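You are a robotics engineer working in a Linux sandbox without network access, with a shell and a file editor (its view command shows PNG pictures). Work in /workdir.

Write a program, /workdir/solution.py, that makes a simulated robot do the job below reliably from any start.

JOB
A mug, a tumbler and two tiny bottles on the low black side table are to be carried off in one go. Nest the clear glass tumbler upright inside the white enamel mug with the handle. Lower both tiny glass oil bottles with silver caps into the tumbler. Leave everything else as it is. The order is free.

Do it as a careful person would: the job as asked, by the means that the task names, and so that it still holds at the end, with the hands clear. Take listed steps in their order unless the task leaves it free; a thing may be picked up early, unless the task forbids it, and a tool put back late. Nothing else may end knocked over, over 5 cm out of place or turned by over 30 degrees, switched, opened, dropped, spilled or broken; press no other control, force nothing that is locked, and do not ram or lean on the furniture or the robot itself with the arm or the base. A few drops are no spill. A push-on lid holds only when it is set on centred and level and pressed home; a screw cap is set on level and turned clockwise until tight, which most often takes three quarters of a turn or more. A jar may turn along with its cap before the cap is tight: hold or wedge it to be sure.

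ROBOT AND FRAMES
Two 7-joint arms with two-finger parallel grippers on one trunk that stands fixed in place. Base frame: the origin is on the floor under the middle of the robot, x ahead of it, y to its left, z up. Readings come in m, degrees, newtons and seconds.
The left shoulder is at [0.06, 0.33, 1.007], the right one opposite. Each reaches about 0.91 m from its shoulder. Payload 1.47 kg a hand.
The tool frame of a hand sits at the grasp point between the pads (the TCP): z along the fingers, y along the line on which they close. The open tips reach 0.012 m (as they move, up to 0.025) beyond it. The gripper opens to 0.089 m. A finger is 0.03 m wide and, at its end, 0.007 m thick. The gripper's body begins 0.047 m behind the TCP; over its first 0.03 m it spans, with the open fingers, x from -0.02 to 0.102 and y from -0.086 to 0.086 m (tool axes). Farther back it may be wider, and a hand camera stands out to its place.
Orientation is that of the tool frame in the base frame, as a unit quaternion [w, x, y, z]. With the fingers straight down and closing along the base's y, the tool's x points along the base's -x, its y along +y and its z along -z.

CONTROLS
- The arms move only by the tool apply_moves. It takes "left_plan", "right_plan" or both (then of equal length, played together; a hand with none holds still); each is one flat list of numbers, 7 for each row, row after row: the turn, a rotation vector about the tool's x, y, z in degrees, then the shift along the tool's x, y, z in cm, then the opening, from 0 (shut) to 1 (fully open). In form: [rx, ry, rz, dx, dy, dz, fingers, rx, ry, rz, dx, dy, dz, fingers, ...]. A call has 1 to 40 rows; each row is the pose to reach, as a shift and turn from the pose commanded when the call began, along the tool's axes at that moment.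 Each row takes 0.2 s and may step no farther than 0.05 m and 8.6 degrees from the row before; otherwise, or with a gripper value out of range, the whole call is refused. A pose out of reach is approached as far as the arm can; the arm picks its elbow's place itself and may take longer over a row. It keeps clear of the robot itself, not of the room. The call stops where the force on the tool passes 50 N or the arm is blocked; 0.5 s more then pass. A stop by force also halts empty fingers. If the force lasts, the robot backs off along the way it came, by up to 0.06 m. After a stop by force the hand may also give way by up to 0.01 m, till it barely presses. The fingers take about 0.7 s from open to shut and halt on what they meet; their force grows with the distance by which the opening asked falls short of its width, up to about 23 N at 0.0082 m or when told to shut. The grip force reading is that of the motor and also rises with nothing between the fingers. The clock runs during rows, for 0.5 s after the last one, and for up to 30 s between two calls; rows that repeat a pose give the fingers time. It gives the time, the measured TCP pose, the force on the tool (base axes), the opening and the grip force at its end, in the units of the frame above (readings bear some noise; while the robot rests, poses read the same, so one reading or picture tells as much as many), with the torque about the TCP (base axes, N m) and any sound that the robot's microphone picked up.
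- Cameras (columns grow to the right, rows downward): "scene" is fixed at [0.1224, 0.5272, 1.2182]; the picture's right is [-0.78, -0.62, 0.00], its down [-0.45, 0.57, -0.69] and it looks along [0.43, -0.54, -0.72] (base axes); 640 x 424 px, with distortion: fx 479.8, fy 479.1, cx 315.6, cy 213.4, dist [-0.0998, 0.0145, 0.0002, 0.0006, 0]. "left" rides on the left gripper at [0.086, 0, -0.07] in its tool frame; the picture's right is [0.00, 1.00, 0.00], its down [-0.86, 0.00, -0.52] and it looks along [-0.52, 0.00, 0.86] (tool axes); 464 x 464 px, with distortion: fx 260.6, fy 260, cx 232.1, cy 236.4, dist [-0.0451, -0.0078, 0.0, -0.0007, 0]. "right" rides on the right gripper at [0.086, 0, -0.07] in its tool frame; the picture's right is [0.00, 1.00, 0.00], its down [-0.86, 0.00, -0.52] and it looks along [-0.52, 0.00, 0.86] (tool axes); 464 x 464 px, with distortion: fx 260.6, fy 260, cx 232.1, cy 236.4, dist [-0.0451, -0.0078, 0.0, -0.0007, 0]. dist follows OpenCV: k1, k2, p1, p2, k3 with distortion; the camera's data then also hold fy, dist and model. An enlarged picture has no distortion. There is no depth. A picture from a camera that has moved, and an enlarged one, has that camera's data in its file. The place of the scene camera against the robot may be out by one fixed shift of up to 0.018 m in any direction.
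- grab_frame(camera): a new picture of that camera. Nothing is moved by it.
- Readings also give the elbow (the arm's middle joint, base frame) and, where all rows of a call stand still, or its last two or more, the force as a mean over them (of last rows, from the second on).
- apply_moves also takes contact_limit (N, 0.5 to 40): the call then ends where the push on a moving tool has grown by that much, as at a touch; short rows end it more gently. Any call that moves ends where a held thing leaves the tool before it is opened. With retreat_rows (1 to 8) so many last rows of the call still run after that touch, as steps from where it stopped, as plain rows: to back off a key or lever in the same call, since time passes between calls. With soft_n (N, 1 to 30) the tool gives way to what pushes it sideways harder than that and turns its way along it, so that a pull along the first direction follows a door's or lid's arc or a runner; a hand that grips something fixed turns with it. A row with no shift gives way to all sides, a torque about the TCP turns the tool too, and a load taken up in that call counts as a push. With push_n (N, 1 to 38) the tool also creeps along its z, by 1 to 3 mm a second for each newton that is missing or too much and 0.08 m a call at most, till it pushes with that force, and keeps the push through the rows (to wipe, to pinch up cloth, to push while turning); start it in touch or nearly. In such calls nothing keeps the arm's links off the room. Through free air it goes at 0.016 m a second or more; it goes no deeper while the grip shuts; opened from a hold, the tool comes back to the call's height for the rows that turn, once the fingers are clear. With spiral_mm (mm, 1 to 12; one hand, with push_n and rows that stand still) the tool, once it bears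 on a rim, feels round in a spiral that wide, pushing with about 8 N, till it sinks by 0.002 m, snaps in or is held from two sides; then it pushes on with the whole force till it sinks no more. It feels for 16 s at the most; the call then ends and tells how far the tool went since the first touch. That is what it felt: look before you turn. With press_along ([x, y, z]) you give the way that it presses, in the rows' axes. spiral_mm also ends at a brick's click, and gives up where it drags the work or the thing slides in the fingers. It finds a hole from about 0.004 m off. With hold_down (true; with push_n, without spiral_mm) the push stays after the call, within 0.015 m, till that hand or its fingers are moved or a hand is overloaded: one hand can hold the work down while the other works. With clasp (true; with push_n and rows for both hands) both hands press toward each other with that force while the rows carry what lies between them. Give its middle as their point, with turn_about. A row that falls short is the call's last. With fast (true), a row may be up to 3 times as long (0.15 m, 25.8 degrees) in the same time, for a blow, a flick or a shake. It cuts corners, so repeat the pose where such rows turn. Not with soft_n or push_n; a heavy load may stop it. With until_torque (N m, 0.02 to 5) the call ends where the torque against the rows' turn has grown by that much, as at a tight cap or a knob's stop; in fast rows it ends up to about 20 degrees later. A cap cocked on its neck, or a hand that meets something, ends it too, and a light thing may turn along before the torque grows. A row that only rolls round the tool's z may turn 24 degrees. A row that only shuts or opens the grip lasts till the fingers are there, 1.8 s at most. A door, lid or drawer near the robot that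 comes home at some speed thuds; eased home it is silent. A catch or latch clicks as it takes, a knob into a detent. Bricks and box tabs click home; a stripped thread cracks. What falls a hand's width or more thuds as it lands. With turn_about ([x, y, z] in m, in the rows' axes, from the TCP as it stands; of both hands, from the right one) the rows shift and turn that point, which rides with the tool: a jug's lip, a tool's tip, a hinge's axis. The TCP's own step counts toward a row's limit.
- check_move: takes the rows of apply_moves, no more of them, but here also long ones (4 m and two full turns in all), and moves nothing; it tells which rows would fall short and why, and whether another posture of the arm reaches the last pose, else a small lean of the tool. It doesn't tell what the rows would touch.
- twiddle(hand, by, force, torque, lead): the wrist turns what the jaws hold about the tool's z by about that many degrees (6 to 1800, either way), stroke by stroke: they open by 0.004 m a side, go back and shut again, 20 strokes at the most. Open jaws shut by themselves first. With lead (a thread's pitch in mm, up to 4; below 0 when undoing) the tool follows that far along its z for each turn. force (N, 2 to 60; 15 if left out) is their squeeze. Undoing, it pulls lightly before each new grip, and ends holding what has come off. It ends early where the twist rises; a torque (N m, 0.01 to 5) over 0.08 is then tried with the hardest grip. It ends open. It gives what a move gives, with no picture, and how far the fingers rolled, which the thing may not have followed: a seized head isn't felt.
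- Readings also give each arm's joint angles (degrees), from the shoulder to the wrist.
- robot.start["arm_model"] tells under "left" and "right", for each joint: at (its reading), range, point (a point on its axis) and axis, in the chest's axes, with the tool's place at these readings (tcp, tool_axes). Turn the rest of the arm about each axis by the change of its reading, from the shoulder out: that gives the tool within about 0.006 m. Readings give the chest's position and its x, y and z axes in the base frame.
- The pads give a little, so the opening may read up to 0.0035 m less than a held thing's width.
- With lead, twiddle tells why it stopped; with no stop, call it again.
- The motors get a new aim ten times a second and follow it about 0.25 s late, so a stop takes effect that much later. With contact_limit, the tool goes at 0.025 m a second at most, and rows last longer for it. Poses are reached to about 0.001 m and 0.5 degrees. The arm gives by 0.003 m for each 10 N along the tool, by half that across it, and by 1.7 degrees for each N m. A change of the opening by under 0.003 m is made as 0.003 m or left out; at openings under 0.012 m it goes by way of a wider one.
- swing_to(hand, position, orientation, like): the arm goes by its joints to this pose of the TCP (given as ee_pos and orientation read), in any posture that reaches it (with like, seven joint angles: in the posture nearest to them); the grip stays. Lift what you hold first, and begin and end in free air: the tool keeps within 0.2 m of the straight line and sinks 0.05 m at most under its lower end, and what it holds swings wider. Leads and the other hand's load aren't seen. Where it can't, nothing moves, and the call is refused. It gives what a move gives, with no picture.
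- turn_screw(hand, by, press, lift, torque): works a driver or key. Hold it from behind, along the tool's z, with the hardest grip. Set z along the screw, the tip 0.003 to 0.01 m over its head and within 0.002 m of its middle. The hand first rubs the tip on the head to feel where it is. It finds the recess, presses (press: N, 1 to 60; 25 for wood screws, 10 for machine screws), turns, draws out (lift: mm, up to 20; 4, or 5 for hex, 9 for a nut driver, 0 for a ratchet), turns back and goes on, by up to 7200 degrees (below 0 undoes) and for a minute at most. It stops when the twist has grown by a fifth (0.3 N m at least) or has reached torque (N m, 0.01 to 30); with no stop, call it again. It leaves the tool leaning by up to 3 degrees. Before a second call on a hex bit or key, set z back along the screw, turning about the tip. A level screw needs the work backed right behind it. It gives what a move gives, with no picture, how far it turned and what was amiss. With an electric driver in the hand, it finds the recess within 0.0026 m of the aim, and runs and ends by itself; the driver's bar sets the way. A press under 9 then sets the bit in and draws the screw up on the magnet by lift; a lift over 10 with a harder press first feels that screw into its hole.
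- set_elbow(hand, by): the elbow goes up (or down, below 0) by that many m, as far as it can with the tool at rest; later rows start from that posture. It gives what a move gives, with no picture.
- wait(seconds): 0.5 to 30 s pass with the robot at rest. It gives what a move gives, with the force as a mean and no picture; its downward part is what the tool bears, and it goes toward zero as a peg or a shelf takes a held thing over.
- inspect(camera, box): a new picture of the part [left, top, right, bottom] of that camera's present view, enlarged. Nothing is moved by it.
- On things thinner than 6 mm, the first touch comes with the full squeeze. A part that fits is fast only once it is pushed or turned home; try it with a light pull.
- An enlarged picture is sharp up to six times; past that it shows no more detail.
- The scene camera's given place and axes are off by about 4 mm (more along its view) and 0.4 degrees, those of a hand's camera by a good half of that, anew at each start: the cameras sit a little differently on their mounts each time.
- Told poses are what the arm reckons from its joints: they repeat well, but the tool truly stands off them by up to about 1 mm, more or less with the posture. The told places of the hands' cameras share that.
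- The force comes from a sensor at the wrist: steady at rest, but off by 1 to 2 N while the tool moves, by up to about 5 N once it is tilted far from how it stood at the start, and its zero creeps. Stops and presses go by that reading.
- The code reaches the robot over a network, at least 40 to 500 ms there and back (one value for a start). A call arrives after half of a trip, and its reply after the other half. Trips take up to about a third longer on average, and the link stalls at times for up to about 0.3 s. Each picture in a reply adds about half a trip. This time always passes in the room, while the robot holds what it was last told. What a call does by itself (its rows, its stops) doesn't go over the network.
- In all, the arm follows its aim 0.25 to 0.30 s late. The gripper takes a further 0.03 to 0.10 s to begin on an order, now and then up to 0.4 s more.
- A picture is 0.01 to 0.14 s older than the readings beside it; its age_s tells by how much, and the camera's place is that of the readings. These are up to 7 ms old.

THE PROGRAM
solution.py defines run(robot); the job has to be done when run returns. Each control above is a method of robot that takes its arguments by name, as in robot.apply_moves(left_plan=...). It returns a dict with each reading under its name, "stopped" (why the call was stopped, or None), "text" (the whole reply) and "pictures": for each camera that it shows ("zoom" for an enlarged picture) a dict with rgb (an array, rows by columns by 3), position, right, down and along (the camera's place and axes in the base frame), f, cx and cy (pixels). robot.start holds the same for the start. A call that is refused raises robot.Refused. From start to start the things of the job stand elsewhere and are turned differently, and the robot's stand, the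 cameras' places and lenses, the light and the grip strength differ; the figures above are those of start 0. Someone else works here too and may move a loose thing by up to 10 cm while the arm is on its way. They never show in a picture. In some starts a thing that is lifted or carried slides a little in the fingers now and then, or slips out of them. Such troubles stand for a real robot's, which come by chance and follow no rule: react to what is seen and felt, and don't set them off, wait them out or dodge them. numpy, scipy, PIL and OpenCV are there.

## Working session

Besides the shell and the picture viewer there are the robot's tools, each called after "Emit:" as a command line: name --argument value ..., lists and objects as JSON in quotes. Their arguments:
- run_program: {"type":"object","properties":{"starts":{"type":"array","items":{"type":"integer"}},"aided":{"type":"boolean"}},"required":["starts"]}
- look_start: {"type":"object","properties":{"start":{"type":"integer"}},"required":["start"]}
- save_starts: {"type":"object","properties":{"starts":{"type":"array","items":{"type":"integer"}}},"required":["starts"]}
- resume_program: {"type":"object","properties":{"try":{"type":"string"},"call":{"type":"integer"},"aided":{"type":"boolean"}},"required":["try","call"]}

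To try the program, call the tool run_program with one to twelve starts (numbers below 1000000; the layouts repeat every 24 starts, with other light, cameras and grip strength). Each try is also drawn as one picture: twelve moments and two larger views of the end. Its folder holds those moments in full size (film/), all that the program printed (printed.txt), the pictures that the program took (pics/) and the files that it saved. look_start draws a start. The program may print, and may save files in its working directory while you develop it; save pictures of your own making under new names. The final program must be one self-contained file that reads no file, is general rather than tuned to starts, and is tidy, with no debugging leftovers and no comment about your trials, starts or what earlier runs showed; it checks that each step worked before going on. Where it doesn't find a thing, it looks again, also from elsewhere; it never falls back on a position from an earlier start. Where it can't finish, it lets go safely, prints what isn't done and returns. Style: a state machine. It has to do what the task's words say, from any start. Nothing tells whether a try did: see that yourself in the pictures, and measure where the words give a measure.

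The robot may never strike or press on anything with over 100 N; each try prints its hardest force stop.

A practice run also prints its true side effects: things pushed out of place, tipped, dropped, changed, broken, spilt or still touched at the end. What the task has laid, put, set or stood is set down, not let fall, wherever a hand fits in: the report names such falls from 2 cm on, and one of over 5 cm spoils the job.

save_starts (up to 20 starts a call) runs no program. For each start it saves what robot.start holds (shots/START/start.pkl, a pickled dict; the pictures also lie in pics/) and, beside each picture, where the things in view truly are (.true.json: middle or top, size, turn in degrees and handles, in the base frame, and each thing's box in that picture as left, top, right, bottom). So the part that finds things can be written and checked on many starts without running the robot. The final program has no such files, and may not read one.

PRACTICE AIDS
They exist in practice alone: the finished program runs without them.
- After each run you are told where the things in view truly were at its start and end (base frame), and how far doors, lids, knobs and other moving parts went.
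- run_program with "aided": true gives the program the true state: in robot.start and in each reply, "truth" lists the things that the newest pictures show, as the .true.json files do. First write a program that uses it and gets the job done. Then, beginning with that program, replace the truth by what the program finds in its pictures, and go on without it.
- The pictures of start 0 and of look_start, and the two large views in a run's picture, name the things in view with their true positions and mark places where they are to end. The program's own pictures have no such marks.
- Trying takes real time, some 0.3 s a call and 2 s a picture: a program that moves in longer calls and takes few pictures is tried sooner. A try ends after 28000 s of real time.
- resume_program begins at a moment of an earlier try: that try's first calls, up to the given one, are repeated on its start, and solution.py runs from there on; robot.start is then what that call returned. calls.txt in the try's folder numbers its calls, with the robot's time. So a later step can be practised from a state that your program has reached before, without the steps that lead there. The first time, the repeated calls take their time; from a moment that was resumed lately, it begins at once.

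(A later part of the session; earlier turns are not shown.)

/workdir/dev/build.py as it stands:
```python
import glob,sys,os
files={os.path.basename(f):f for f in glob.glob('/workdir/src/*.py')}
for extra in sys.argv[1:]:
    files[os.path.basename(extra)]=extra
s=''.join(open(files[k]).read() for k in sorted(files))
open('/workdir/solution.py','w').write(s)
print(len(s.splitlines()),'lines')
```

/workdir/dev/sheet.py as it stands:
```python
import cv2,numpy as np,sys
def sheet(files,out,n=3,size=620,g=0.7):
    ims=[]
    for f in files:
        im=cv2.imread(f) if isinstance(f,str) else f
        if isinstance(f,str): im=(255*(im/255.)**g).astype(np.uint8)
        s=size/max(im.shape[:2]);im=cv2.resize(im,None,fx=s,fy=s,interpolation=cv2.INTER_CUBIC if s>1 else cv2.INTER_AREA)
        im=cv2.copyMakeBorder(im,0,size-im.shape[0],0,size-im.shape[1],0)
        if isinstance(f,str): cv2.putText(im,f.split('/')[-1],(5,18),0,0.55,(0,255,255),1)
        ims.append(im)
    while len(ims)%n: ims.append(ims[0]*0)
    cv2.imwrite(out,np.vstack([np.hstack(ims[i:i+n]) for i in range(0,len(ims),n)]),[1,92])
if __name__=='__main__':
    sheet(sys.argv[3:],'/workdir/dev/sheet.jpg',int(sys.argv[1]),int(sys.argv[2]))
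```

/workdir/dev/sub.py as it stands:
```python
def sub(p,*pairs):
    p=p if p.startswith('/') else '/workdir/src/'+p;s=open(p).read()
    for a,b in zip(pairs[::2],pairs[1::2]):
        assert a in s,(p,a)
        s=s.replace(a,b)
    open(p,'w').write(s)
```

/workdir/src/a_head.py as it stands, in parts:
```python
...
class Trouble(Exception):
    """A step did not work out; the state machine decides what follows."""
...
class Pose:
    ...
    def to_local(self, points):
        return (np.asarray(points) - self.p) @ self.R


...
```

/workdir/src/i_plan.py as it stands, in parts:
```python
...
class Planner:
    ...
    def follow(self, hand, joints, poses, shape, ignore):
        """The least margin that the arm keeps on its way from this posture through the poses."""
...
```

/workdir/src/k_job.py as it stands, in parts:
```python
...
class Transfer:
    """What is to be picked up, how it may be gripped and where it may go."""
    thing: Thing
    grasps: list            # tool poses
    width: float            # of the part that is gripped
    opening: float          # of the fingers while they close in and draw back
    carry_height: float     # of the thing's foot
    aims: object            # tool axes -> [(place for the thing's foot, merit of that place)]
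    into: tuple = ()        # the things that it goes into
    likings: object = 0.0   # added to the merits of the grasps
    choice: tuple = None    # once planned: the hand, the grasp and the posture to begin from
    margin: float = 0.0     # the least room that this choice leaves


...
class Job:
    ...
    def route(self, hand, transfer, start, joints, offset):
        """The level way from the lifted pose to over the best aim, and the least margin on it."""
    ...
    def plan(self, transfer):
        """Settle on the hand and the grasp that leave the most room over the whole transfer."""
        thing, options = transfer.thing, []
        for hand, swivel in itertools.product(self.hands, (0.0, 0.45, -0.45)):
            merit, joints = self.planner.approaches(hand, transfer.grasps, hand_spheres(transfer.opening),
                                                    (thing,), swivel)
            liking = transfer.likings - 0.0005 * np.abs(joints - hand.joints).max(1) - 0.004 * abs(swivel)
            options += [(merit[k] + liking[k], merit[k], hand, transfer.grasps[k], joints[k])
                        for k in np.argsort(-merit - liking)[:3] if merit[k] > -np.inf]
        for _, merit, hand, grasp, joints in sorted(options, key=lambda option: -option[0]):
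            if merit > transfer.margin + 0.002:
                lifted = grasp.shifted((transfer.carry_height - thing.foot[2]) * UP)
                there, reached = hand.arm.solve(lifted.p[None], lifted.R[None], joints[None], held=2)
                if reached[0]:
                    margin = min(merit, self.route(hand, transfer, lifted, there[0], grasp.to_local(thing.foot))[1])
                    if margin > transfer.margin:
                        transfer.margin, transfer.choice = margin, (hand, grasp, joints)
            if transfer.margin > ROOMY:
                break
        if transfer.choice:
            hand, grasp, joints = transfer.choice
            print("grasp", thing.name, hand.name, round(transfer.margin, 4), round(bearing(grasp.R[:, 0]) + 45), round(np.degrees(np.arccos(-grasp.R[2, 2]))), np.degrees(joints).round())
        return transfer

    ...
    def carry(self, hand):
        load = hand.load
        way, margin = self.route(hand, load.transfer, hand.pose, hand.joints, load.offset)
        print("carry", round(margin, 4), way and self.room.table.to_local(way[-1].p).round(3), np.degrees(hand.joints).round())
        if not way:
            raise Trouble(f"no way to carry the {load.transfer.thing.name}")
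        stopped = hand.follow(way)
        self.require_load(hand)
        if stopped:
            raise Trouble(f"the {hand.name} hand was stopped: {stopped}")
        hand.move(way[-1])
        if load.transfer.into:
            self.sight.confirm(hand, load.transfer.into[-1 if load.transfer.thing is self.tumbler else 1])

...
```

View /workdir/dev/sheet.jpg

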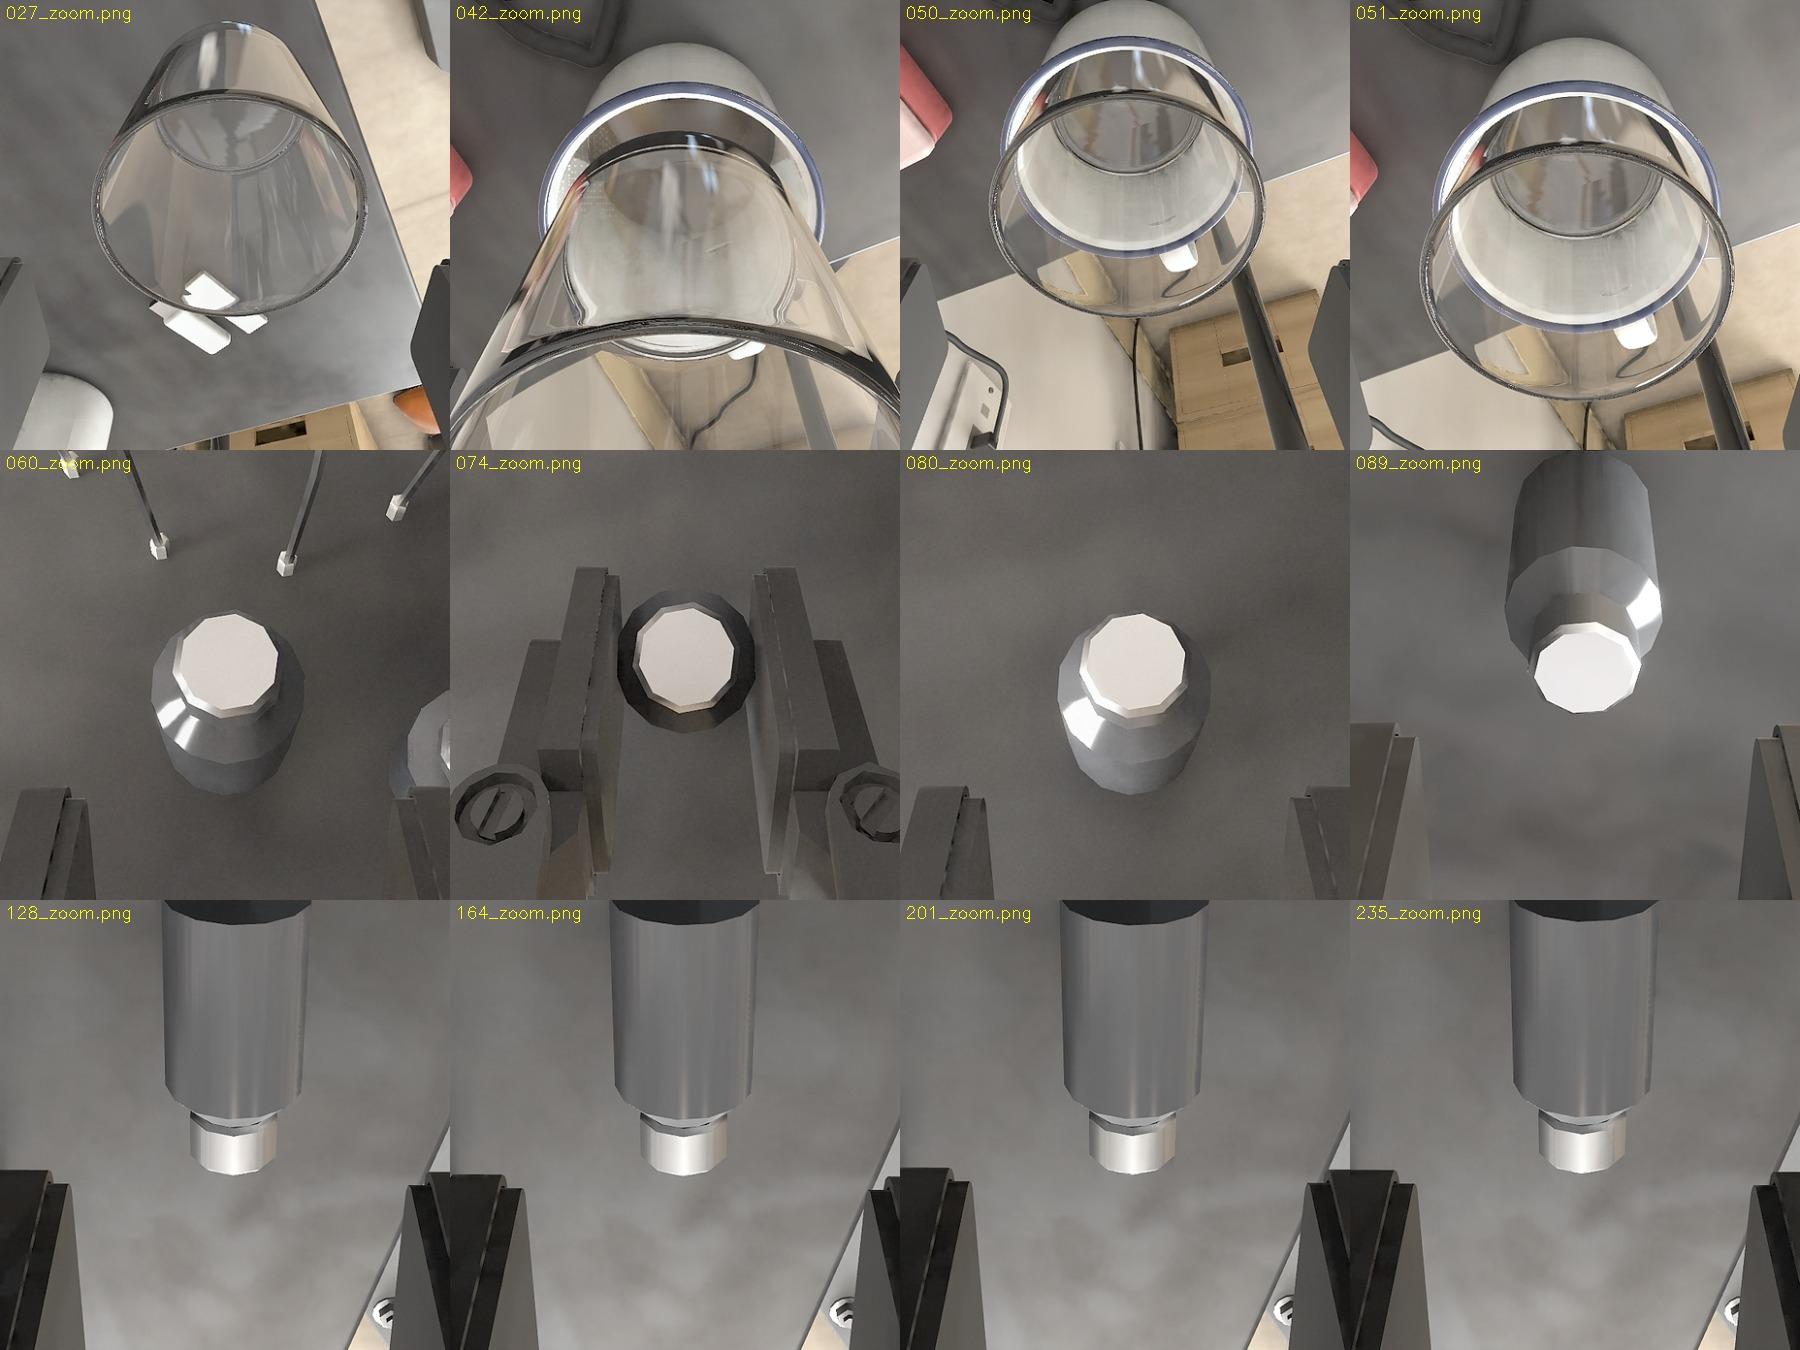

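```bash
cd /workdir/dev; python3 - <<'E'
from sub import sub
sub('k_job.py',
'''    choice: tuple = None    # once planned: the hand, the grasp and the posture to begin from
''','''    choice: tuple = None    # once planned: the hand, the grasp and the posture to begin from
    way: list = None        # the poses through which it is carried
''',
'''                    margin = min(merit, self.route(hand, transfer, lifted, there[0], grasp.to_local(thing.foot))[1])
                    if margin > transfer.margin:
                        transfer.margin, transfer.choice = margin, (hand, grasp, joints)
''','''                    way, margin = self.route(hand, transfer, lifted, there[0], grasp.to_local(thing.foot))
                    if min(merit, margin) > transfer.margin:
                        transfer.margin, transfer.choice, transfer.way = min(merit, margin), (hand, grasp, joints), way
''',
'''        way, margin = self.route(hand, load.transfer, hand.pose, hand.joints, load.offset)
        print("carry", round(margin, 4), way and self.room.table.to_local(way[-1].p).round(3), np.degrees(hand.joints).round())
        if not way:
            raise Trouble(f"no way to carry the {load.transfer.thing.name}")
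        stopped = hand.follow(way)
''','''        way = load.transfer.way
        stopped = hand.follow(way)
        print("carried", self.room.table.to_local(way[-1].p).round(3), np.degrees(hand.joints).round())
''')
E
python3 build.py stub/j_sight.py; (python3 fake.py 0 1 3 5 > o1.txt 2>&1 &  python3 fake.py 6 9 10 18 > o2.txt 2>&1; wait); cat o1.txt o2.txt | grep -v -E "^(grip|set down|seat|bottle over)"
```

```text
1153 lines
=== start 0
grasp tumbler left 0.012 -75 0 [ 24.  43.   0. 114.  -0.  23. -96.]
carried [0.085 0.258 0.628] [   8.   38.   -0.  136.    3.    6. -100.]
grasp tall bottle right 0.0051 80 45 [  8.  68.   0. 118. -24. -51.  -4.]
carried [0.226 0.093 0.504] [ 31.  87.  12. 102.  -5. -51. -19.]
grasp tall bottle left 0.012 60 0 [ 24.  39.   0. 130.  -0.  11.  39.]
carried [0.085 0.248 0.639] [ 12.  35.  -2. 138.  10.   7.  45.]
grasp short bottle right 0.0129 50 45 [ 24.  70.   0. 117.  17. -52.   3.]
carried [0.226 0.093 0.494] [ 36.  88.   7.  99.  -6. -52. -11.]
grasp short bottle left 0.012 45 0 [ 33.  44.   0. 123.  -0.  13.  33.]
carried [0.085 0.268 0.622] [ 11.  39.  -3. 134.  14.   7.  40.]
ssGsGssGsssGsGsGsmmmmmmmmmmmmmsssssmmmmmmmmZmmmmsssssmmmmmmmmmmmmmmsssssmmmmmmmmZmmmmsssssmmmmmmmmmmmmmmss 8.1
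=== start 1
grasp tumbler left 0.012 -25 0 [ 22.  29.   0. 148.  -0.   4. -48.]
carried [0.085 0.258 0.628] [-23.  37.   2. 139. -13.   4. -79.]
grasp tall bottle right 0.0056 80 45 [ 37.  69.   0. 111.   2. -45.   0.]
carried [0.448 0.043 0.504] [ 41.  88.   0.  90.   6. -43.  -0.]
grasp tall bottle left 0.012 -60 0 [ 30.  51.   0. 102.  -0.  27. -75.]
carried [0.076 0.263 0.639] [ -18.   34.   -1.  140.    7.    6. -101.]
grasp short bottle left 0.0054 50 45 [ 34.  82.  26.  85.  61. -57. -34.]
carried [0.223 0.168 0.494] [  8.  93.  19. 108.  45. -74.   1.]
grasp short bottle left 0.012 30 0 [  3.  40.   0. 135.  -0.   5. -12.]
carried [0.094 0.253 0.622] [-28.  38.   4. 137. -32.   5. -68.]
ssGssGssGssssGsGsGsmmmmmmmmmmmmmsssssmmmmmmmmZmmmmsssssmmmmmmmmmmmmmmsssmmmmmmmmZmmmmmssmmmmmmmmmmmmmmss 12.3
=== start 3
grasp tumbler left 0.012 -35 0 [ 71.  44. -26. 120.  44.  26. -70.]
carried [0.085 0.258 0.628] [ 41.  49. -24. 115.  46.  25. -99.]
grasp tall bottle right 0.0056 80 45 [-25.  74.  26. 109. -25. -30. -34.]
carried [0.223 0.093 0.504] [  9.  94.  30.  99.   5. -52. -43.]
grasp tall bottle left 0.012 60 0 [ 54.  53. -26. 105.  42.  31.  15.]
carried [0.085 0.248 0.639] [ 48.  49. -30. 117.  53.  29.  24.]
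grasp short bottle right 0.0129 50 45 [ 11.  72.   0. 108.   6. -44.  -0.]
carried [0.223 0.093 0.494] [ 25.  89.  12.  98.   2. -51. -17.]
grasp short bottle left 0.012 45 0 [ 60.  59. -26.  97.  42.  34.   9.]
carried [0.085 0.268 0.622] [ 48.  54. -32. 112.  57.  31.  20.]
sssGsGssGssssGsGssGsmmmmmmmmmmmmmsssssmmmmmmmmZmmmmsssssmmmmmmmmmmmmmmsssssmmmmmmmmZmmmmsssssmmmmmmmmmmmmmmss 10.0
=== start 5
grasp tumbler left 0.012 -75 0 [ 22.  37.   0. 128.   0.  16. -98.]
carried [0.085 0.258 0.628] [   2.   35.   -0.  143.    1.    1. -104.]
grasp tall bottle right 0.0054 80 35 [ 18.  60.   0. 124. -16. -38.  -2.]
carried [0.448 0.045 0.506] [ 22.  79.   0. 108. -11. -41.  -3.]
grasp tall bottle left 0.012 -75 0 [ 41.  63.   0.  77.   0.  40. -79.]
carried [0.08  0.267 0.639] [   1.   33.   -0.  144.    3.    3. -107.]
grasp short bottle right 0.0129 50 45 [ 33.  70.   0. 120.  24. -54.   5.]
carried [0.201 0.168 0.494] [ 49.  92.   6.  81.   6. -39. -10.]
grasp short bottle left 0.012 0 0 [ 20.  40.   0. 134.   0.   6. -25.]
carried [0.09  0.249 0.622] [ -4.  37.   1. 142. -32.   2. -76.]
ssGssGssGsssGsGsGsmmmmmmmmmmmmmsssssmmmmmmmmZmmmmsssssmmmmmmmmmmmmmmsssssmmmmmmmmZmmmmsssssmmmmmmmmmmmmmmms 9.7
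=== start 6
grasp tumbler left 0.012 -55 0 [ 16.  25.   0. 164.  -0.  -8. -84.]
carried [0.085 0.258 0.628] [-27.  36.   0. 143.  -5.   1. -92.]
grasp tall bottle right 0.0047 80 45 [ 45.  69.   0. 112.  10. -46.   0.]
carried [0.448 0.043 0.504] [ 49.  88.  -0.  90.  14. -43.  -0.]
grasp tall bottle left 0.012 -60 0 [ 29.  45.   0. 115.   0.  20. -77.]
carried [0.076 0.263 0.639] [ -26.   33.   -0.  144.    5.    3. -106.]
grasp short bottle left 0.0129 50 45 [ 54.  72.   0. 106.  61. -44.  -3.]
carried [0.467 0.046 0.494] [ 51.  89.  -1.  94.  53. -46.   4.]
grasp short bottle left 0.012 60 0 [ 37.  48.   0. 113.   0.  19.  52.]
carried [0.094 0.253 0.622] [-38.  38.   5. 139. -47.   4. -62.]
mssGssGssGssssGsGsGsmmmmmmmmmmmmmsssssmmmmmmmmZmmmmssssssmmmmmmmmmmmmmmsssmmmmmmmmZmmmmsssmmmmmmmmmmmmmmmss 9.3
=== start 9
grasp tumbler left 0.0095 -75 0 [ 35.  53.   0.  92.  -0.  35. -85.]
carried [0.085 0.258 0.628] [  -2.   40.   -3.  129.   11.   11. -106.]
grasp tall bottle right 0.0025 80 45 [  3.  75.  26. 106.   2. -39. -36.]
carried [0.223 0.093 0.504] [ 43.  99.  30.  66.  35. -41. -47.]
grasp tall bottle left 0.012 60 0 [ 10.  39.   0. 129.  -0.  12.  25.]
carried [0.085 0.248 0.639] [ -2.  38.  -3. 131.  10.  11.  31.]
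grasp short bottle right 0.0052 50 35 [ 57.  75. -26.  82. 124.  -2. -74.]
   SHORT right
   SHORT right
   SHORT right
   SHORT right
   SHORT right
   SHORT right
   SHORT right
   SHORT right
   SHORT right
   SHORT right
   SHORT right
   SHORT right
carried [0.448 0.045 0.496] [ 10.  91.  32.  82.  28. -28. -64.]
grasp short bottle left 0.012 105 0 [32. 68.  0. 70. -0. 42. 92.]
carried [0.085 0.268 0.622] [-12.  42.   2. 127.  -7.  11.  42.]
sssGssGssGssssGsGsGsmmmmmmmmmmmmmmsssssmmmmmmmmZmmmmsssssmmmmmmmmmmmmmmsssssmmmmmmmmmmZmmmmssssssmmmmmmmmmmmmmmss 12.5
=== start 10
grasp tumbler left 0.0107 105 12 [  7.  31.   0. 154. -85. -11. 151.]
carried [0.087 0.26  0.627] [  22.   59.  -43.  119. -122.  -41.  118.]
grasp tall bottle right 0.0042 80 45 [ 34.  68.   0. 128.  -1. -61.  -0.]
carried [0.451 0.043 0.504] [ 32.  86.  -3. 108. -18. -59.  -1.]
grasp tall bottle left 0.012 -60 0 [ 40.  49.   0. 107.  -0.  24. -65.]
carried [0.078 0.265 0.639] [ -13.   30.   -1.  156.   -4.   -6. -100.]
grasp short bottle right 0.0134 50 45 [ 50.  70.   0. 121.  39. -53.  10.]
carried [0.451 0.043 0.494] [ 39.  89. -10. 105. -17. -60.   8.]
grasp short bottle left 0.012 105 0 [ 40.  51.   0. 106.  -0.  23. 100.]
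carried [0.095 0.258 0.622] [-11.  36. -10. 148. -58.  -7.  -6.]
ssGssGssGsssGsGssGsmmmmmmmmmmmmmssssssmmmmmmmmZmmmmssssssmmmmmmmmmmmmmmssssssmmmmmmmmZmmmmssssssmmmmmmmmmmmmmmmss 14.0
=== start 18
grasp tumbler left 0.012 -85 0 [ 40.  28.   0. 151.  -0.   1. -90.]
carried [0.085 0.258 0.628] [ -5.  34.  -1. 150.  -9.  -4. -97.]
grasp tall bottle right 0.0056 80 45 [ 25.  68.   0. 126.  -8. -59.  -3.]
carried [0.448 0.043 0.504] [ 28.  86.   2. 108.  -4. -58.  -4.]
grasp tall bottle left 0.012 -75 0 [ 41.  55.   0.  94.  -0.  31. -79.]
carried [0.078 0.265 0.639] [  -4.   31.    0.  151.    8.   -2. -101.]
grasp short bottle right 0.0129 50 45 [ 41.  70.   0. 121.  31. -54.   8.]
carried [0.445 0.044 0.494] [ 41.  88.  -1. 105.  17. -56.   7.]
grasp short bottle left 0.012 105 0 [ 41.  57.   0.  92.  -0.  30. 101.]
carried [0.095 0.258 0.622] [-12.  36.  -1. 144. -51.  -1.  -6.]
ssGssGssGsssGsGsGsmmmmmmmmmmmmmsssssmmmmmmmmZmmmmssssssmmmmmmmmmmmmmmsssssmmmmmmmmZmmmmsssssssmmmmmmmmmmmmmmmss 11.3
```

Emit:
run_program --starts '[1,3,9,10]' --aided true

```text
start 1: the program ran to its end; ended at 217 s after 136 calls; force stops 0; side effects: none; picture: runs/010_start1/film.png
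truly, at the start (base frame, m): tumbler middle [0.397, 0.197, 0.496], turned 56.0 degrees; enamel mug middle [0.421, 0.47, 0.49], turned 135.0 degrees; small oil bottle middle [0.647, 0.06, 0.461], turned -135.0 degrees; small oil bottle middle [0.629, 0.099, 0.47], turned -135.0 degrees; mixer channel one fader middle [0.676, -0.064, 0.786], slid to 0.045 (shut 0.0, open 0.06); mixer channel one mute key middle [0.705, -0.035, 0.793], slid to -0.0 (shut 0.0, open 0.002); mixer channel one pan knob middle [0.723, -0.016, 0.81], turned to -0.0 degrees (shut -135.0, open 135.0); mixer channel two fader middle [0.695, -0.083, 0.786], slid to 0.045 (shut 0.0, open 0.06); mixer channel two mute key middle [0.724, -0.054, 0.793], slid to -0.0 (shut 0.0, open 0.002); mixer channel two pan knob middle [0.743, -0.036, 0.81], turned to -0.0 degrees (shut -135.0, open 135.0); mixer channel three mute key middle [0.744, -0.074, 0.793], slid to -0.0 (shut 0.0, open 0.002); mixer channel three fader middle [0.684, -0.133, 0.773], slid to -0.0 (shut 0.0, open 0.06); mixer channel three pan knob middle [0.762, -0.055, 0.81], turned to -0.0 degrees (shut -135.0, open 135.0); mixer channel four mute key middle [0.763, -0.093, 0.793], slid to -0.0 (shut 0.0, open 0.002); mixer channel four fader middle [0.704, -0.152, 0.773], slid to -0.0 (shut 0.0, open 0.06); mixer channel five mute key middle [0.782, -0.113, 0.793], slid to -0.0 (shut 0.0, open 0.002)
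truly, at the end (base frame, m): tumbler middle [0.432, 0.46, 0.518], turned 56.0 degrees; enamel mug middle [0.422, 0.471, 0.49], turned 133.0 degrees; small oil bottle middle [0.437, 0.444, 0.495], turned -164.0 degrees; small oil bottle middle [0.429, 0.477, 0.504], turned -105.0 degrees; floor lamp middle [0.24, 0.651, 0.904], turned -45.0 degrees
truly, parts that move: mixer channel one fader slides from 0 (shut) to 60 (open) mm: 45 at the start, 45 to 45 on the way, 45 at the end; mixer channel one mute key slides from 0 (shut) to 2 (open) mm: -0 at the start, -0 to -0 on the way, -0 at the end; mixer channel one pan knob turns from -135 (shut) to 135 (open) degrees: -0 at the start, -0 to -0 on the way, -0 at the end; mixer channel two fader slides from 0 (shut) to 60 (open) mm: 45 at the start, 45 to 45 on the way, 45 at the end; mixer channel two mute key slides from 0 (shut) to 2 (open) mm: -0 at the start, -0 to -0 on the way, -0 at the end; mixer channel two pan knob turns from -135 (shut) to 135 (open) degrees: -0 at the start, -0 to -0 on the way, -0 at the end; mixer channel three mute key slides from 0 (shut) to 2 (open) mm: -0 at the start, -0 to -0 on the way, -0 at the end; mixer channel three fader slides from 0 (shut) to 60 (open) mm: -0 at the start, -0 to -0 on the way, -0 at the end
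grasp tumbler left 0.012 -25 0 [ 22.  29.   0. 148.  -0.   4. -48.]
confirm tumbler [0. 0. 0.] tilt 0
grip 0.078 12.1 [-0.1  0.2  0.2] [ 0.         -0.0007      0.00033156]
carried [0.085 0.258 0.628] [-24.  37.   2. 139. -12.   5. -80.]
confirm mug [0. 0. 0.] tilt 0
seat error [0.00015064 0.00079069 0.00069907] [-0.3 -0.4 -2.4]
confirm tumbler [-0.8  0.3  0.3] tilt 0
confirm mug [0.6 0.6 0. ] tilt 0
grasp tall bottle right 0.0056 80 45 [ 37.  69.   0. 111.   2. -45.   0.]
confirm tall bottle [0. 0. 0.] tilt 0
grip 0.0235 17.8 [0.  0.3 0.1] [ 0.00049945  0.00066165 -0.00016292]
carried [0.448 0.043 0.504] [ 41.  88.  -0.  90.   6. -43.  -0.]
set down [-0.00015012  0.00018193  0.00017154] [ 0.2 -0.3  0.6]
confirm tall bottle [ 0.2  0.2 -0.1] tilt 0
grasp tall bottle left 0.012 -60 0 [ 30.  51.   0. 102.  -0.  27. -75.]
confirm tall bottle [0. 0. 0.] tilt 0
grip 0.0156 14.8 [0.3 0.  0.2] [ 1.11733316e-04 -6.38519216e-04 -9.09083395e-05]
carried [0.075 0.264 0.64 ] [-20.  34.  -0. 141.   2.   5. -97.]
confirm tumbler [0. 0. 0.] tilt 0
bottle over floor [0.00076846 0.00048279 0.00039044] [-0.2 -0.1  0.8]
confirm tall bottle [0.6 0.3 0.6] tilt 0
grasp short bottle left 0.0054 50 45 [ 34.  82.  26.  85.  61. -57. -34.]
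confirm short bottle [0. 0. 0.] tilt 0
grip 0.024 17.8 [ 0.3  1.  -0.1] [ 0.0002174  -0.00045736 -0.00076292]
carried [0.223 0.168 0.494] [  9.  93.  18. 108.  45. -73.   2.]
set down [ 3.35879706e-05 -1.30078248e-04  3.04439438e-04] [0.5 1.2 0.1]
confirm short bottle [ 0.9 -0.6 -0.3] tilt 0
grasp short bottle left 0.012 30 0 [  3.  40.   0. 135.  -0.   5. -12.]
confirm short bottle [0. 0. 0.] tilt 0
grip 0.0161 17.7 [-0.2 -0.2  0.2] [6.14807840e-05 5.88266684e-04 4.09091661e-04]
carried [0.093 0.254 0.623] [-29.  38.   5. 137. -33.   5. -67.]
confirm tumbler [0. 0. 0.] tilt 0
bottle over floor [0.00025854 0.00015555 0.01189708] [0.1 0.3 0.3]
confirm short bottle [  0.4   0.2 -10.9] tilt 0

start 3: the program ran to its end; ended at 336 s after 234 calls; force stops 0; side effects: none; picture: runs/010_start3/film.png
truly, at the start (base frame, m): tumbler middle [0.42, 0.013, 0.496], turned -56.0 degrees; enamel mug middle [0.527, 0.223, 0.49], turned 135.0 degrees; small oil bottle middle [0.753, -0.187, 0.461], turned -135.0 degrees; small oil bottle middle [0.735, -0.148, 0.47], turned -135.0 degrees; floor lamp middle [0.346, 0.403, 0.904], turned -45.0 degrees; hand cream tube middle [0.613, -0.089, 0.553], turned -75.0 degrees; phone handset middle [0.764, 0.108, 0.586], turned -47.0 degrees; bag of cashews middle [0.705, 0.243, 0.503]; drive case lid middle [0.71, 0.244, 0.485], turned to -0.0 degrees (shut 0.0, open 110.0); hand cream cap middle [0.613, -0.089, 0.462], turned -75.0 degrees; wire head massager middle [0.797, -0.111, 0.585], turned -135.0 degrees; drive case middle [0.711, 0.244, 0.464], turned -42.0 degrees; oil bottle cap middle [0.735, -0.148, 0.495], turned -135.0 degrees; desk phone messages key middle [0.833, 0.073, 0.584], slid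 to -0.0 (shut 0.0, open 0.002); handset cord middle [0.653, 0.125, 0.462]; phone line middle [0.674, 0.377, 0.446]
truly, at the end (base frame, m): tumbler middle [0.536, 0.202, 0.517], turned -49.0 degrees; enamel mug middle [0.527, 0.213, 0.49], turned 131.0 degrees; small oil bottle middle [0.553, 0.206, 0.494], turned -100.0 degrees; small oil bottle middle [0.52, 0.198, 0.503], turned -134.0 degrees; floor lamp middle [0.346, 0.403, 0.904], turned -45.0 degrees
truly, parts that move: drive case lid turns from 0 (shut) to 110 (open) degrees: -0 at the start, -0 to -0 on the way, -0 at the end; desk phone messages key slides from 0 (shut) to 2 (open) mm: -0 at the start, -0 to -0 on the way, -0 at the end; desk phone two key slides from 0 (shut) to 2 (open) mm: -0 at the start, -0 to -0 on the way, -0 at the end; desk phone one key slides from 0 (shut) to 2 (open) mm: -0 at the start, -0 to -0 on the way, -0 at the end; desk phone five key slides from 0 (shut) to 2 (open) mm: -0 at the start, -0 to -0 on the way, -0 at the end; desk phone three key slides from 0 (shut) to 2 (open) mm: -0 at the start, -0 to -0 on the way, -0 at the end; desk phone four key slides from 0 (shut) to 2 (open) mm: -0 at the start, -0 to -0 on the way, -0 at the end; desk phone six key slides from 0 (shut) to 2 (open) mm: -0 at the start, -0 to -0 on the way, -0 at the end
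 0.1  0.1 -4. ]
confirm tumbler [  0.9   0.2 -28.3] tilt 0
confirm mug [  0.8  -0.2 -53. ] tilt 0
grasp tumbler left 0.012 85 0 [ 41.  38. -26. 120.  34.  29.  30.]
confirm tumbler [0. 0. 0.] tilt 0
grip 0.0792 22.2 [-0.4 -0.2 -0.2] [-0.0002      0.          0.00033156]
carried [0.088 0.258 0.628] [ 36.  48. -19. 116.  39.  23.  27.]
confirm mug [ 1. -1. 54.] tilt 0
seat error [-4.36675711e-04  6.46897671e-05 -8.29826131e-03] [ 0.4  0.1 -4.1]
confirm tumbler [ -6.1  -1.9 -28.7] tilt 0
confirm mug [ -5.8  -1.7 -54. ] tilt 0
grasp tumbler left 0.012 85 0 [ 42.  38. -26. 121.  34.  29.  31.]
confirm tumbler [0. 0. 0.] tilt 0
grip 0.0785 21.9 [0.5 0.1 0. ] [1.00000000e-04 6.00000000e-04 4.31561093e-04]
carried [0.086 0.252 0.628] [ 37.  47. -19. 117.  39.  22.  27.]
confirm mug [ 1. -2. 54.] tilt 0
seat error [ 0.00032167 -0.00016344 -0.007998  ] [ 0.2 -0.1 -2.8]
confirm tumbler [ -1.8  -1.6 -48. ] tilt 2
confirm mug [  0.2  -1.8 -54. ] tilt 0
grasp tall bottle right 0.0056 80 45 [-25.  74.  26. 109. -25. -30. -34.]
confirm tall bottle [0. 0. 0.] tilt 0
grip 0.0236 22.8 [-0.3 -0.6  0.5] [ 2.99448729e-04  6.61647871e-04 -6.29179928e-05]
carried [0.223 0.093 0.504] [ 10.  94.  30.  99.   5. -53. -42.]
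set down [5.11281452e-05 3.64216565e-04 1.33738717e-03] [ 0.  -0.3  1. ]
confirm tall bottle [-1.1  0.5 -1.3] tilt 0
grasp tall bottle left 0.012 60 0 [ 54.  53. -26. 105.  42.  31.  15.]
confirm tall bottle [0. 0. 0.] tilt 0
grip 0.0156 21.1 [0.5 0.3 0. ] [-9.61480784e-04 -5.11733316e-04 -9.09083395e-05]
carried [0.084 0.241 0.637] [ 41.  46. -22. 119.  43.  23.  -1.]
confirm tumbler [0. 0. 0.] tilt 2
bottle over floor [-2.19071097e-05  1.16897066e-03  3.42534814e-03] [0.3 0.1 0.3]
confirm tall bottle [ 0.4 -1.2 -0.4] tilt 2
grasp short bottle right 0.0129 50 45 [ 11.  72.   0. 108.   6. -44.  -0.]
confirm short bottle [0. 0. 0.] tilt 0
grip 0.024 22.0 [-0.2  0.1  0.9] [0.0007174  0.00054264 0.00093708]
carried [0.223 0.093 0.494] [ 25.  90.  12.  97.   2. -51. -17.]
set down [-0.00012275 -0.00031275  0.00152744] [-0.4  0.   0.4]
confirm short bottle [-0.7  0.8 -1.5] tilt 0
grasp short bottle left 0.012 45 0 [ 60.  59. -26.  97.  42.  34.   9.]
confirm short bottle [0. 0. 0.] tilt 0
grip 0.0156 20.4 [ 0.7 -0.1  0.2] [0.         0.0003     0.00030909]
carried [0.094 0.258 0.62 ] [ 43.  52. -26. 113.  50.  27.  -5.]
confirm tumbler [0. 0. 1.] tilt 1
bottle over floor [-0.00059218  0.00011496  0.01174208] [ 0.6 -0.3 -0.2]
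confirm short bottle [ 2.2 -1.3 -9.7] tilt 1

start 9: the program ran to its end; ended at 292 s after 179 calls; force stops 0; side effects: glass is still touched; picture: runs/010_start9/film.png
truly, at the start (base frame, m): tumbler middle [0.622, -0.015, 0.496], turned 139.0 degrees; enamel mug middle [0.491, 0.4, 0.49], turned 135.0 degrees; small oil bottle middle [0.718, -0.01, 0.461], turned -135.0 degrees; small oil bottle middle [0.7, 0.028, 0.47], turned -135.0 degrees; mixer channel three fader middle [0.755, -0.204, 0.773], slid to -0.0 (shut 0.0, open 0.06); mixer channel one fader middle [0.747, -0.134, 0.786], slid to 0.045 (shut 0.0, open 0.06); mixer channel four fader middle [0.775, -0.223, 0.773], slid to -0.0 (shut 0.0, open 0.06); mixer channel two fader middle [0.766, -0.154, 0.786], slid to 0.045 (shut 0.0, open 0.06); mixer channel five fader middle [0.794, -0.242, 0.773], slid to -0.0 (shut 0.0, open 0.06); mixer channel one mute key middle [0.775, -0.106, 0.793], slid to -0.0 (shut 0.0, open 0.002); mixer channel six fader middle [0.814, -0.262, 0.773], slid to -0.0 (shut 0.0, open 0.06); mixer channel two mute key middle [0.795, -0.125, 0.793], slid to -0.0 (shut 0.0, open 0.002); mixer channel one pan knob middle [0.794, -0.087, 0.81], turned to -0.0 degrees (shut -135.0, open 135.0); mixer channel seven fader middle [0.833, -0.281, 0.773], slid to -0.0 (shut 0.0, open 0.06); mixer channel two pan knob middle [0.813, -0.106, 0.81], turned to -0.0 degrees (shut -135.0, open 135.0); mixer channel one bass knob middle [0.817, -0.064, 0.82], turned to -0.0 degrees (shut -135.0, open 135.0)
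truly, at the end (base frame, m): tumbler middle [0.488, 0.403, 0.558], turned 175.0 degrees; enamel mug middle [0.487, 0.406, 0.49], turned 130.0 degrees; small oil bottle middle [0.718, -0.01, 0.461], turned -135.0 degrees; small oil bottle middle [0.7, 0.028, 0.47], turned -135.0 degrees; memory stick middle [0.44, 0.269, 0.454], turned -25.0 degrees; bag of cashews middle [0.67, 0.42, 0.503]; handset cord middle [0.617, 0.302, 0.462]; drive case lid middle [0.675, 0.42, 0.485], turned to -0.0 degrees (shut 0.0, open 110.0); cable marker middle [0.424, 0.248, 0.452], turned -115.0 degrees; drive case middle [0.675, 0.421, 0.464], turned -42.0 degrees; phone handset middle [0.729, 0.284, 0.586], turned -47.0 degrees; phone line middle [0.639, 0.554, 0.446]; floor lamp middle [0.311, 0.58, 0.904], turned -45.0 degrees; side table middle [0.633, 0.251, 0.225], turned -135.0 degrees; hand cream tube middle [0.578, 0.088, 0.553], turned -75.0 degrees; desk phone four key middle [0.767, 0.221, 0.537], slid to -0.0 (shut 0.0, open 0.002)
truly, parts that move: mixer channel three fader slides from 0 (shut) to 60 (open) mm: -0 at the start, -0 to -0 on the way, -0 at the end; mixer channel one fader slides from 0 (shut) to 60 (open) mm: 45 at the start, 45 to 45 on the way, 45 at the end; mixer channel four fader slides from 0 (shut) to 60 (open) mm: -0 at the start, -0 to -0 on the way, -0 at the end; mixer channel two fader slides from 0 (shut) to 60 (open) mm: 45 at the start, 45 to 45 on the way, 45 at the end; mixer channel five fader slides from 0 (shut) to 60 (open) mm: -0 at the start, -0 to -0 on the way, -0 at the end; mixer channel one mute key slides from 0 (shut) to 2 (open) mm: -0 at the start, -0 to -0 on the way, -0 at the end; mixer channel six fader slides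 from 0 (shut) to 60 (open) mm: -0 at the start, -0 to -0 on the way, -0 at the end; mixer channel two mute key slides from 0 (shut) to 2 (open) mm: -0 at the start, -0 to -0 on the way, -0 at the end
grasp tumbler left 0.0095 -75 0 [ 35.  53.   0.  92.  -0.  35. -85.]
confirm tumbler [0. 0. 0.] tilt 0
grip 0.0781 21.6 [-0.8  0.3  0.1] [-2.00000000e-04  0.00000000e+00  3.15610928e-05]
carried [0.085 0.258 0.628] [  -4.   40.   -2.  129.    8.   10. -104.]
confirm mug [0. 0. 0.] tilt 0
seat error [-0.00015646 -0.00053844  0.01730052] [-0.7 -0.1 -2.9]
confirm tumbler [ 0.7  0.7 -1.3] tilt 0
confirm mug [ 1.2 -0.8  0. ] tilt 0
grasp tumbler left 0.012 -55 0 [  -8.   29.    0.  132.   -0.   19. -108.]
confirm tumbler [0. 0. 0.] tilt 0
grip 0.0796 18.2 [-1.   0.2  0.3] [-0.0006     -0.0004      0.00033156]
carried [0.086 0.258 0.628] [  -8.   40.    0.  129.   -1.   11. -107.]
confirm mug [ 2.  0. 55.] tilt 0
seat error [ 0.0003115  -0.00024571  0.00340161] [-0.6 -0.2 -1.5]
confirm tumbler [-17.7  15.5 -37.4] tilt 27
moved tumbler
nest: no hand can take the tumbler to where it belongs
grasp tumbler left 0.012 155 0 [-10.  27.   0. 135.  -0.  18. 100.]
confirm tumbler [0. 0. 0.] tilt 27
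nest: the fingers met something on their way to the tumbler
grasp tumbler left 0.012 -55 0 [ -10.   27.    0.  135.   -0.   18. -110.]
confirm tumbler [0. 0. 0.] tilt 27
nest: the fingers met something on their way to the tumbler
grasp tumbler left 0.012 155 0 [-10.  27.   0. 135.  -0.  18. 100.]
confirm tumbler [0. 0. 0.] tilt 27
nest: the fingers met something on their way to the tumbler
grasp tumbler left 0.012 -55 0 [ -10.   27.    0.  135.   -0.   18. -110.]
confirm tumbler [0. 0. 0.] tilt 27
nest: the fingers met something on their way to the tumbler

start 10: the program ran to its end; ended at 259 s after 145 calls; force stops 0; side effects: none; picture: runs/010_start10/film.png
truly, at the start (base frame, m): tumbler middle [0.266, 0.17, 0.496], turned 121.0 degrees; enamel mug middle [0.35, 0.4, 0.49], turned 135.0 degrees; small oil bottle middle [0.576, -0.01, 0.461], turned -135.0 degrees; small oil bottle middle [0.559, 0.028, 0.47], turned -135.0 degrees; mixer channel one fader middle [0.605, -0.134, 0.786], slid to 0.045 (shut 0.0, open 0.06); wire head massager middle [0.62, 0.066, 0.585], turned -135.0 degrees; mixer channel one treble knob middle [0.722, -0.017, 0.841], turned to -0.0 degrees (shut -135.0, open 135.0); floor lamp middle [0.17, 0.58, 0.904], turned -45.0 degrees; mixer channel two treble knob middle [0.742, -0.036, 0.841], turned to -0.0 degrees (shut -135.0, open 135.0); mixer channel one cue knob middle [0.746, 0.006, 0.851], turned to -135.0 degrees (shut -135.0, open 135.0); hand cream tube middle [0.437, 0.088, 0.553], turned -75.0 degrees; mixer channel three treble knob middle [0.761, -0.056, 0.841], turned to -0.0 degrees (shut -135.0, open 135.0); mixer channel two cue knob middle [0.765, -0.013, 0.851], turned to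 -135.0 degrees (shut -135.0, open 135.0); mixer channel one gain knob middle [0.769, 0.03, 0.861], turned to -0.0 degrees (shut -135.0, open 135.0); mixer channel four treble knob middle [0.781, -0.075, 0.841], turned to -0.0 degrees (shut -135.0, open 135.0); oil bottle cap middle [0.559, 0.028, 0.495], turned -135.0 degrees
truly, at the end (base frame, m): tumbler middle [0.361, 0.389, 0.518], turned 53.0 degrees; enamel mug middle [0.352, 0.4, 0.49], turned 130.0 degrees; small oil bottle middle [0.372, 0.378, 0.495], turned -177.0 degrees; small oil bottle middle [0.361, 0.405, 0.504], turned -105.0 degrees; floor lamp middle [0.17, 0.58, 0.904], turned -45.0 degrees; wall calendar middle [0.628, 0.481, 1.22], its own corners [[0.431, 0.68, 0.777], [0.827, 0.284, 0.777], [0.826, 0.283, 1.662], [0.43, 0.679, 1.662]], 3% lying open; phone handset middle [0.587, 0.284, 0.586], turned -47.0 degrees; oil bottle cap middle [0.362, 0.405, 0.529], turned -105.0 degrees; mixer channel three fader middle [0.614, -0.204, 0.773], slid to -0.0 (shut 0.0, open 0.06); mixer channel four fader middle [0.633, -0.223, 0.773], slid to -0.0 (shut 0.0, open 0.06); oil bottle cap middle [0.372, 0.378, 0.509], turned -177.0 degrees
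truly, parts that move: mixer channel one fader slides from 0 (shut) to 60 (open) mm: 45 at the start, 45 to 45 on the way, 45 at the end; mixer channel one treble knob turns from -135 (shut) to 135 (open) degrees: -0 at the start, -0 to -0 on the way, -0 at the end; mixer channel two treble knob turns from -135 (shut) to 135 (open) degrees: -0 at the start, -0 to -0 on the way, -0 at the end; mixer channel one cue knob turns from -135 (shut) to 135 (open) degrees: -135 at the start, -135 to -135 on the way, -135 at the end; mixer channel three treble knob turns from -135 (shut) to 135 (open) degrees: -0 at the start, -0 to -0 on the way, -0 at the end; mixer channel two cue knob turns from -135 (shut) to 135 (open) degrees: -135 at the start, -135 to -135 on the way, -135 at the end; mixer channel one gain knob turns from -135 (shut) to 135 (open) degrees: -0 at the start, -0 to -0 on the way, -0 at the end; mixer channel four treble knob turns from -135 (shut) to 135 (open) degrees: -0 at the start, -0 to -0 on the way, -0 at the end
grasp tumbler left 0.0107 105 12 [  7.  31.   0. 154. -85. -11. 151.]
confirm tumbler [0. 0. 0.] tilt 0
grip 0.0792 24.3 [-0.3 -0.1 -0.4] [ 6.07786026e-05 -3.39214745e-04 -4.23860684e-04]
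carried [0.087 0.26  0.627] [  22.   59.  -42.  119. -122.  -41.  118.]
confirm mug [0. 0. 0.] tilt 0
seat error [-2.30861772e-04 -3.07894573e-05  3.49285407e-03] [ 0.4  0.  -2.7]
confirm tumbler [-0.2 -0.7 -3.5] tilt 1
confirm mug [ 1.  -0.9  0. ] tilt 0
grasp tall bottle right 0.0042 80 45 [ 34.  68.   0. 128.  -1. -61.  -0.]
confirm tall bottle [0. 0. 0.] tilt 0
grip 0.0236 20.3 [ 0.4 -0.4 -0.6] [ 8.99448729e-04 -1.38352129e-04  3.70820072e-05]
carried [0.451 0.043 0.504] [ 31.  86.  -2. 108. -18. -59.  -3.]
set down [-5.27435935e-05  5.57373892e-04  2.81752219e-03] [ 0.4 -0.4 -0.4]
confirm tall bottle [ 0.  -0.7 -2.8] tilt 0
grasp tall bottle left 0.012 -60 0 [ 40.  49.   0. 107.  -0.  24. -65.]
confirm tall bottle [0. 0. 0.] tilt 0
grip 0.016 17.7 [0.1 0.  0.4] [-8.82666843e-05  1.61480784e-04  1.00909166e-03]
carried [0.078 0.264 0.639] [-14.  30.  -2. 156.  -9.  -6. -96.]
confirm tumbler [0. 0. 0.] tilt 1
bottle over floor [ 0.00042396 -0.000375    0.00171689] [0.  0.1 0.2]
confirm tall bottle [-0.2  0.  -0.8] tilt 1
grasp short bottle right 0.0134 50 45 [ 50.  70.   0. 121.  39. -53.  10.]
confirm short bottle [0. 0. 0.] tilt 0
grip 0.0239 20.0 [ 0.1 -0.2 -0.1] [0.0001174  0.00024264 0.00053708]
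carried [0.451 0.043 0.494] [ 38.  89.  -9. 105. -17. -60.   7.]
set down [0.00018659 0.00031706 0.0016813 ] [ 0.3 -0.2 -0.3]
confirm short bottle [-0.6  1.2 -1.6] tilt 0
grasp short bottle left 0.012 105 0 [ 40.  51.   0. 106.  -0.  23. 100.]
confirm short bottle [0. 0. 0.] tilt 0
grip 0.0157 20.0 [0.3 0.4 0.6] [0.         0.00066218 0.00010909]
carried [0.095 0.257 0.622] [-11.  36.  -9. 148. -58.  -7.  -6.]
confirm tumbler [0. 0. 0.] tilt 1
bottle over floor [-1.21251014e-04  1.53332682e-05  2.96411500e-02] [0.7 0.  1.1]
confirm short bottle [ -0.7   1.8 -28.6] tilt 1
```

```bash
cd /workdir/runs; head -20 010_start3/printed.txt; sed -n 18,60p 010_start9/calls.txt | cut -c1-150 | tr '\n' ';'; ls 010_start9/pics | grep zoom.png | tr '\n' ' '; ls 010_start3/pics | grep zoom.png | tr '\n' ' '; cd ../dev; python3 sheet.py 4 450 $(ls ../runs/010_start9/pics/*zoom.png | head -8) $(ls ../runs/010_start3/pics/*zoom.png | head -4)
```

```text
grasp tumbler left 0.012 95 0 [ 71.  44. -26. 120.  44.  26.  60.]
confirm tumbler [0. 0. 0.] tilt 0
grip 0.0785 22.0 [-0.1 -0.8 -0.2] [-0.0003      0.0003      0.00033156]
nest: the left hand was stopped: stopped in row 8 (left hand): the held thing left the tool; the commanded pose is now the measured one
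grasp tumbler left 0.012 95 0 [ 71.  43. -26. 121.  44.  25.  60.]
confirm tumbler [0. 0. 0.] tilt 0
grip 0.078 18.8 [0.7 1.2 0.3] [-1.00000000e-04  6.00000000e-04 -2.68438907e-04]
carried [0.085 0.258 0.628] [ 40.  49. -23. 116.  45.  24.  32.]
confirm mug [0. 0. 0.] tilt 0
seat error [0.00045013 0.00055369 0.0171985 ] [ 0.2  0.2 -2.9]
confirm tumbler [-1.  -0.8 -0.2] tilt 0
confirm mug [ 0. -1.  0.] tilt 0
grasp tumbler left 0.012 85 0 [ 42.  38. -26. 120.  34.  29.  30.]
confirm tumbler [0. 0. 0.] tilt 0
grip 0.0792 22.1 [ 0.2  0.6 -0.2] [-1.00000000e-04  4.00000000e-04  5.31561093e-04]
carried [0.086 0.257 0.628] [ 37.  48. -20. 116.  40.  23.  26.]
confirm mug [ 1. -1. 53.] tilt 0
seat error [-1.38881059e-04 -1.41612381e-06 -7.69914386e-03] [ 0.1  0.1 -4. ]
confirm tumbler [  0.9   0.2 -28.3] tilt 0
confirm mug [  0.8  -0.2 -53. ] tilt 0
18 36.8 s swing_to;19 37.0 s grab_frame;20 40.5 s swing_to;21 42.2 s apply_moves;22 42.4 s inspect;23 43.6 s apply_moves;24 44.5 s apply_moves;25 45.5 s apply_moves;26 48.0 s apply_moves;27 48.9 s apply_moves;28 49.9 s apply_moves;29 50.8 s apply_moves;30 52.7 s apply_moves;31 55.0 s apply_moves;32 63.8 s apply_moves;33 65.2 s apply_moves;34 66.1 s apply_moves;35 66.3 s inspect;36 67.4 s apply_moves;37 68.3 s apply_moves;38 69.3 s apply_moves;39 73.5 s apply_moves;40 74.9 s apply_moves;41 76.8 s apply_moves;42 77.0 s inspect;43 77.3 s inspect;44 79.4 s swing_to;45 80.9 s apply_moves;46 81.1 s inspect;47 82.1 s apply_moves;48 83.1 s apply_moves;49 84.0 s apply_moves;50 86.3 s apply_moves;51 87.3 s apply_moves;52 88.2 s apply_moves;53 89.2 s apply_moves;54 90.5 s apply_moves;55 92.3 s apply_moves;56 93.2 s apply_moves;57 94.2 s apply_moves;58 94.4 s inspect;59 95.8 s apply_moves;60 96.8 s apply_moves;028_zoom.png 044_zoom.png 053_zoom.png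 054_zoom.png 058_zoom.png 072_zoom.png 082_zoom.png 112_zoom.png 143_zoom.png 176_zoom.png 208_zoom.png 029_zoom.png 069_zoom.png 080_zoom.png 088_zoom.png 089_zoom.png 093_zoom.png 104_zoom.png 113_zoom.png 114_zoom.png 118_zoom.png 129_zoom.png 138_zoom.png 139_zoom.png 143_zoom.png 153_zoom.png 162_zoom.png 163_zoom.png 171_zoom.png 184_zoom.png 190_zoom.png 198_zoom.png 209_zoom.png 217_zoom.png 225_zoom.png 236_zoom.png 241_zoom.png 249_zoom.png 260_zoom.png 267_zoom.png 
```

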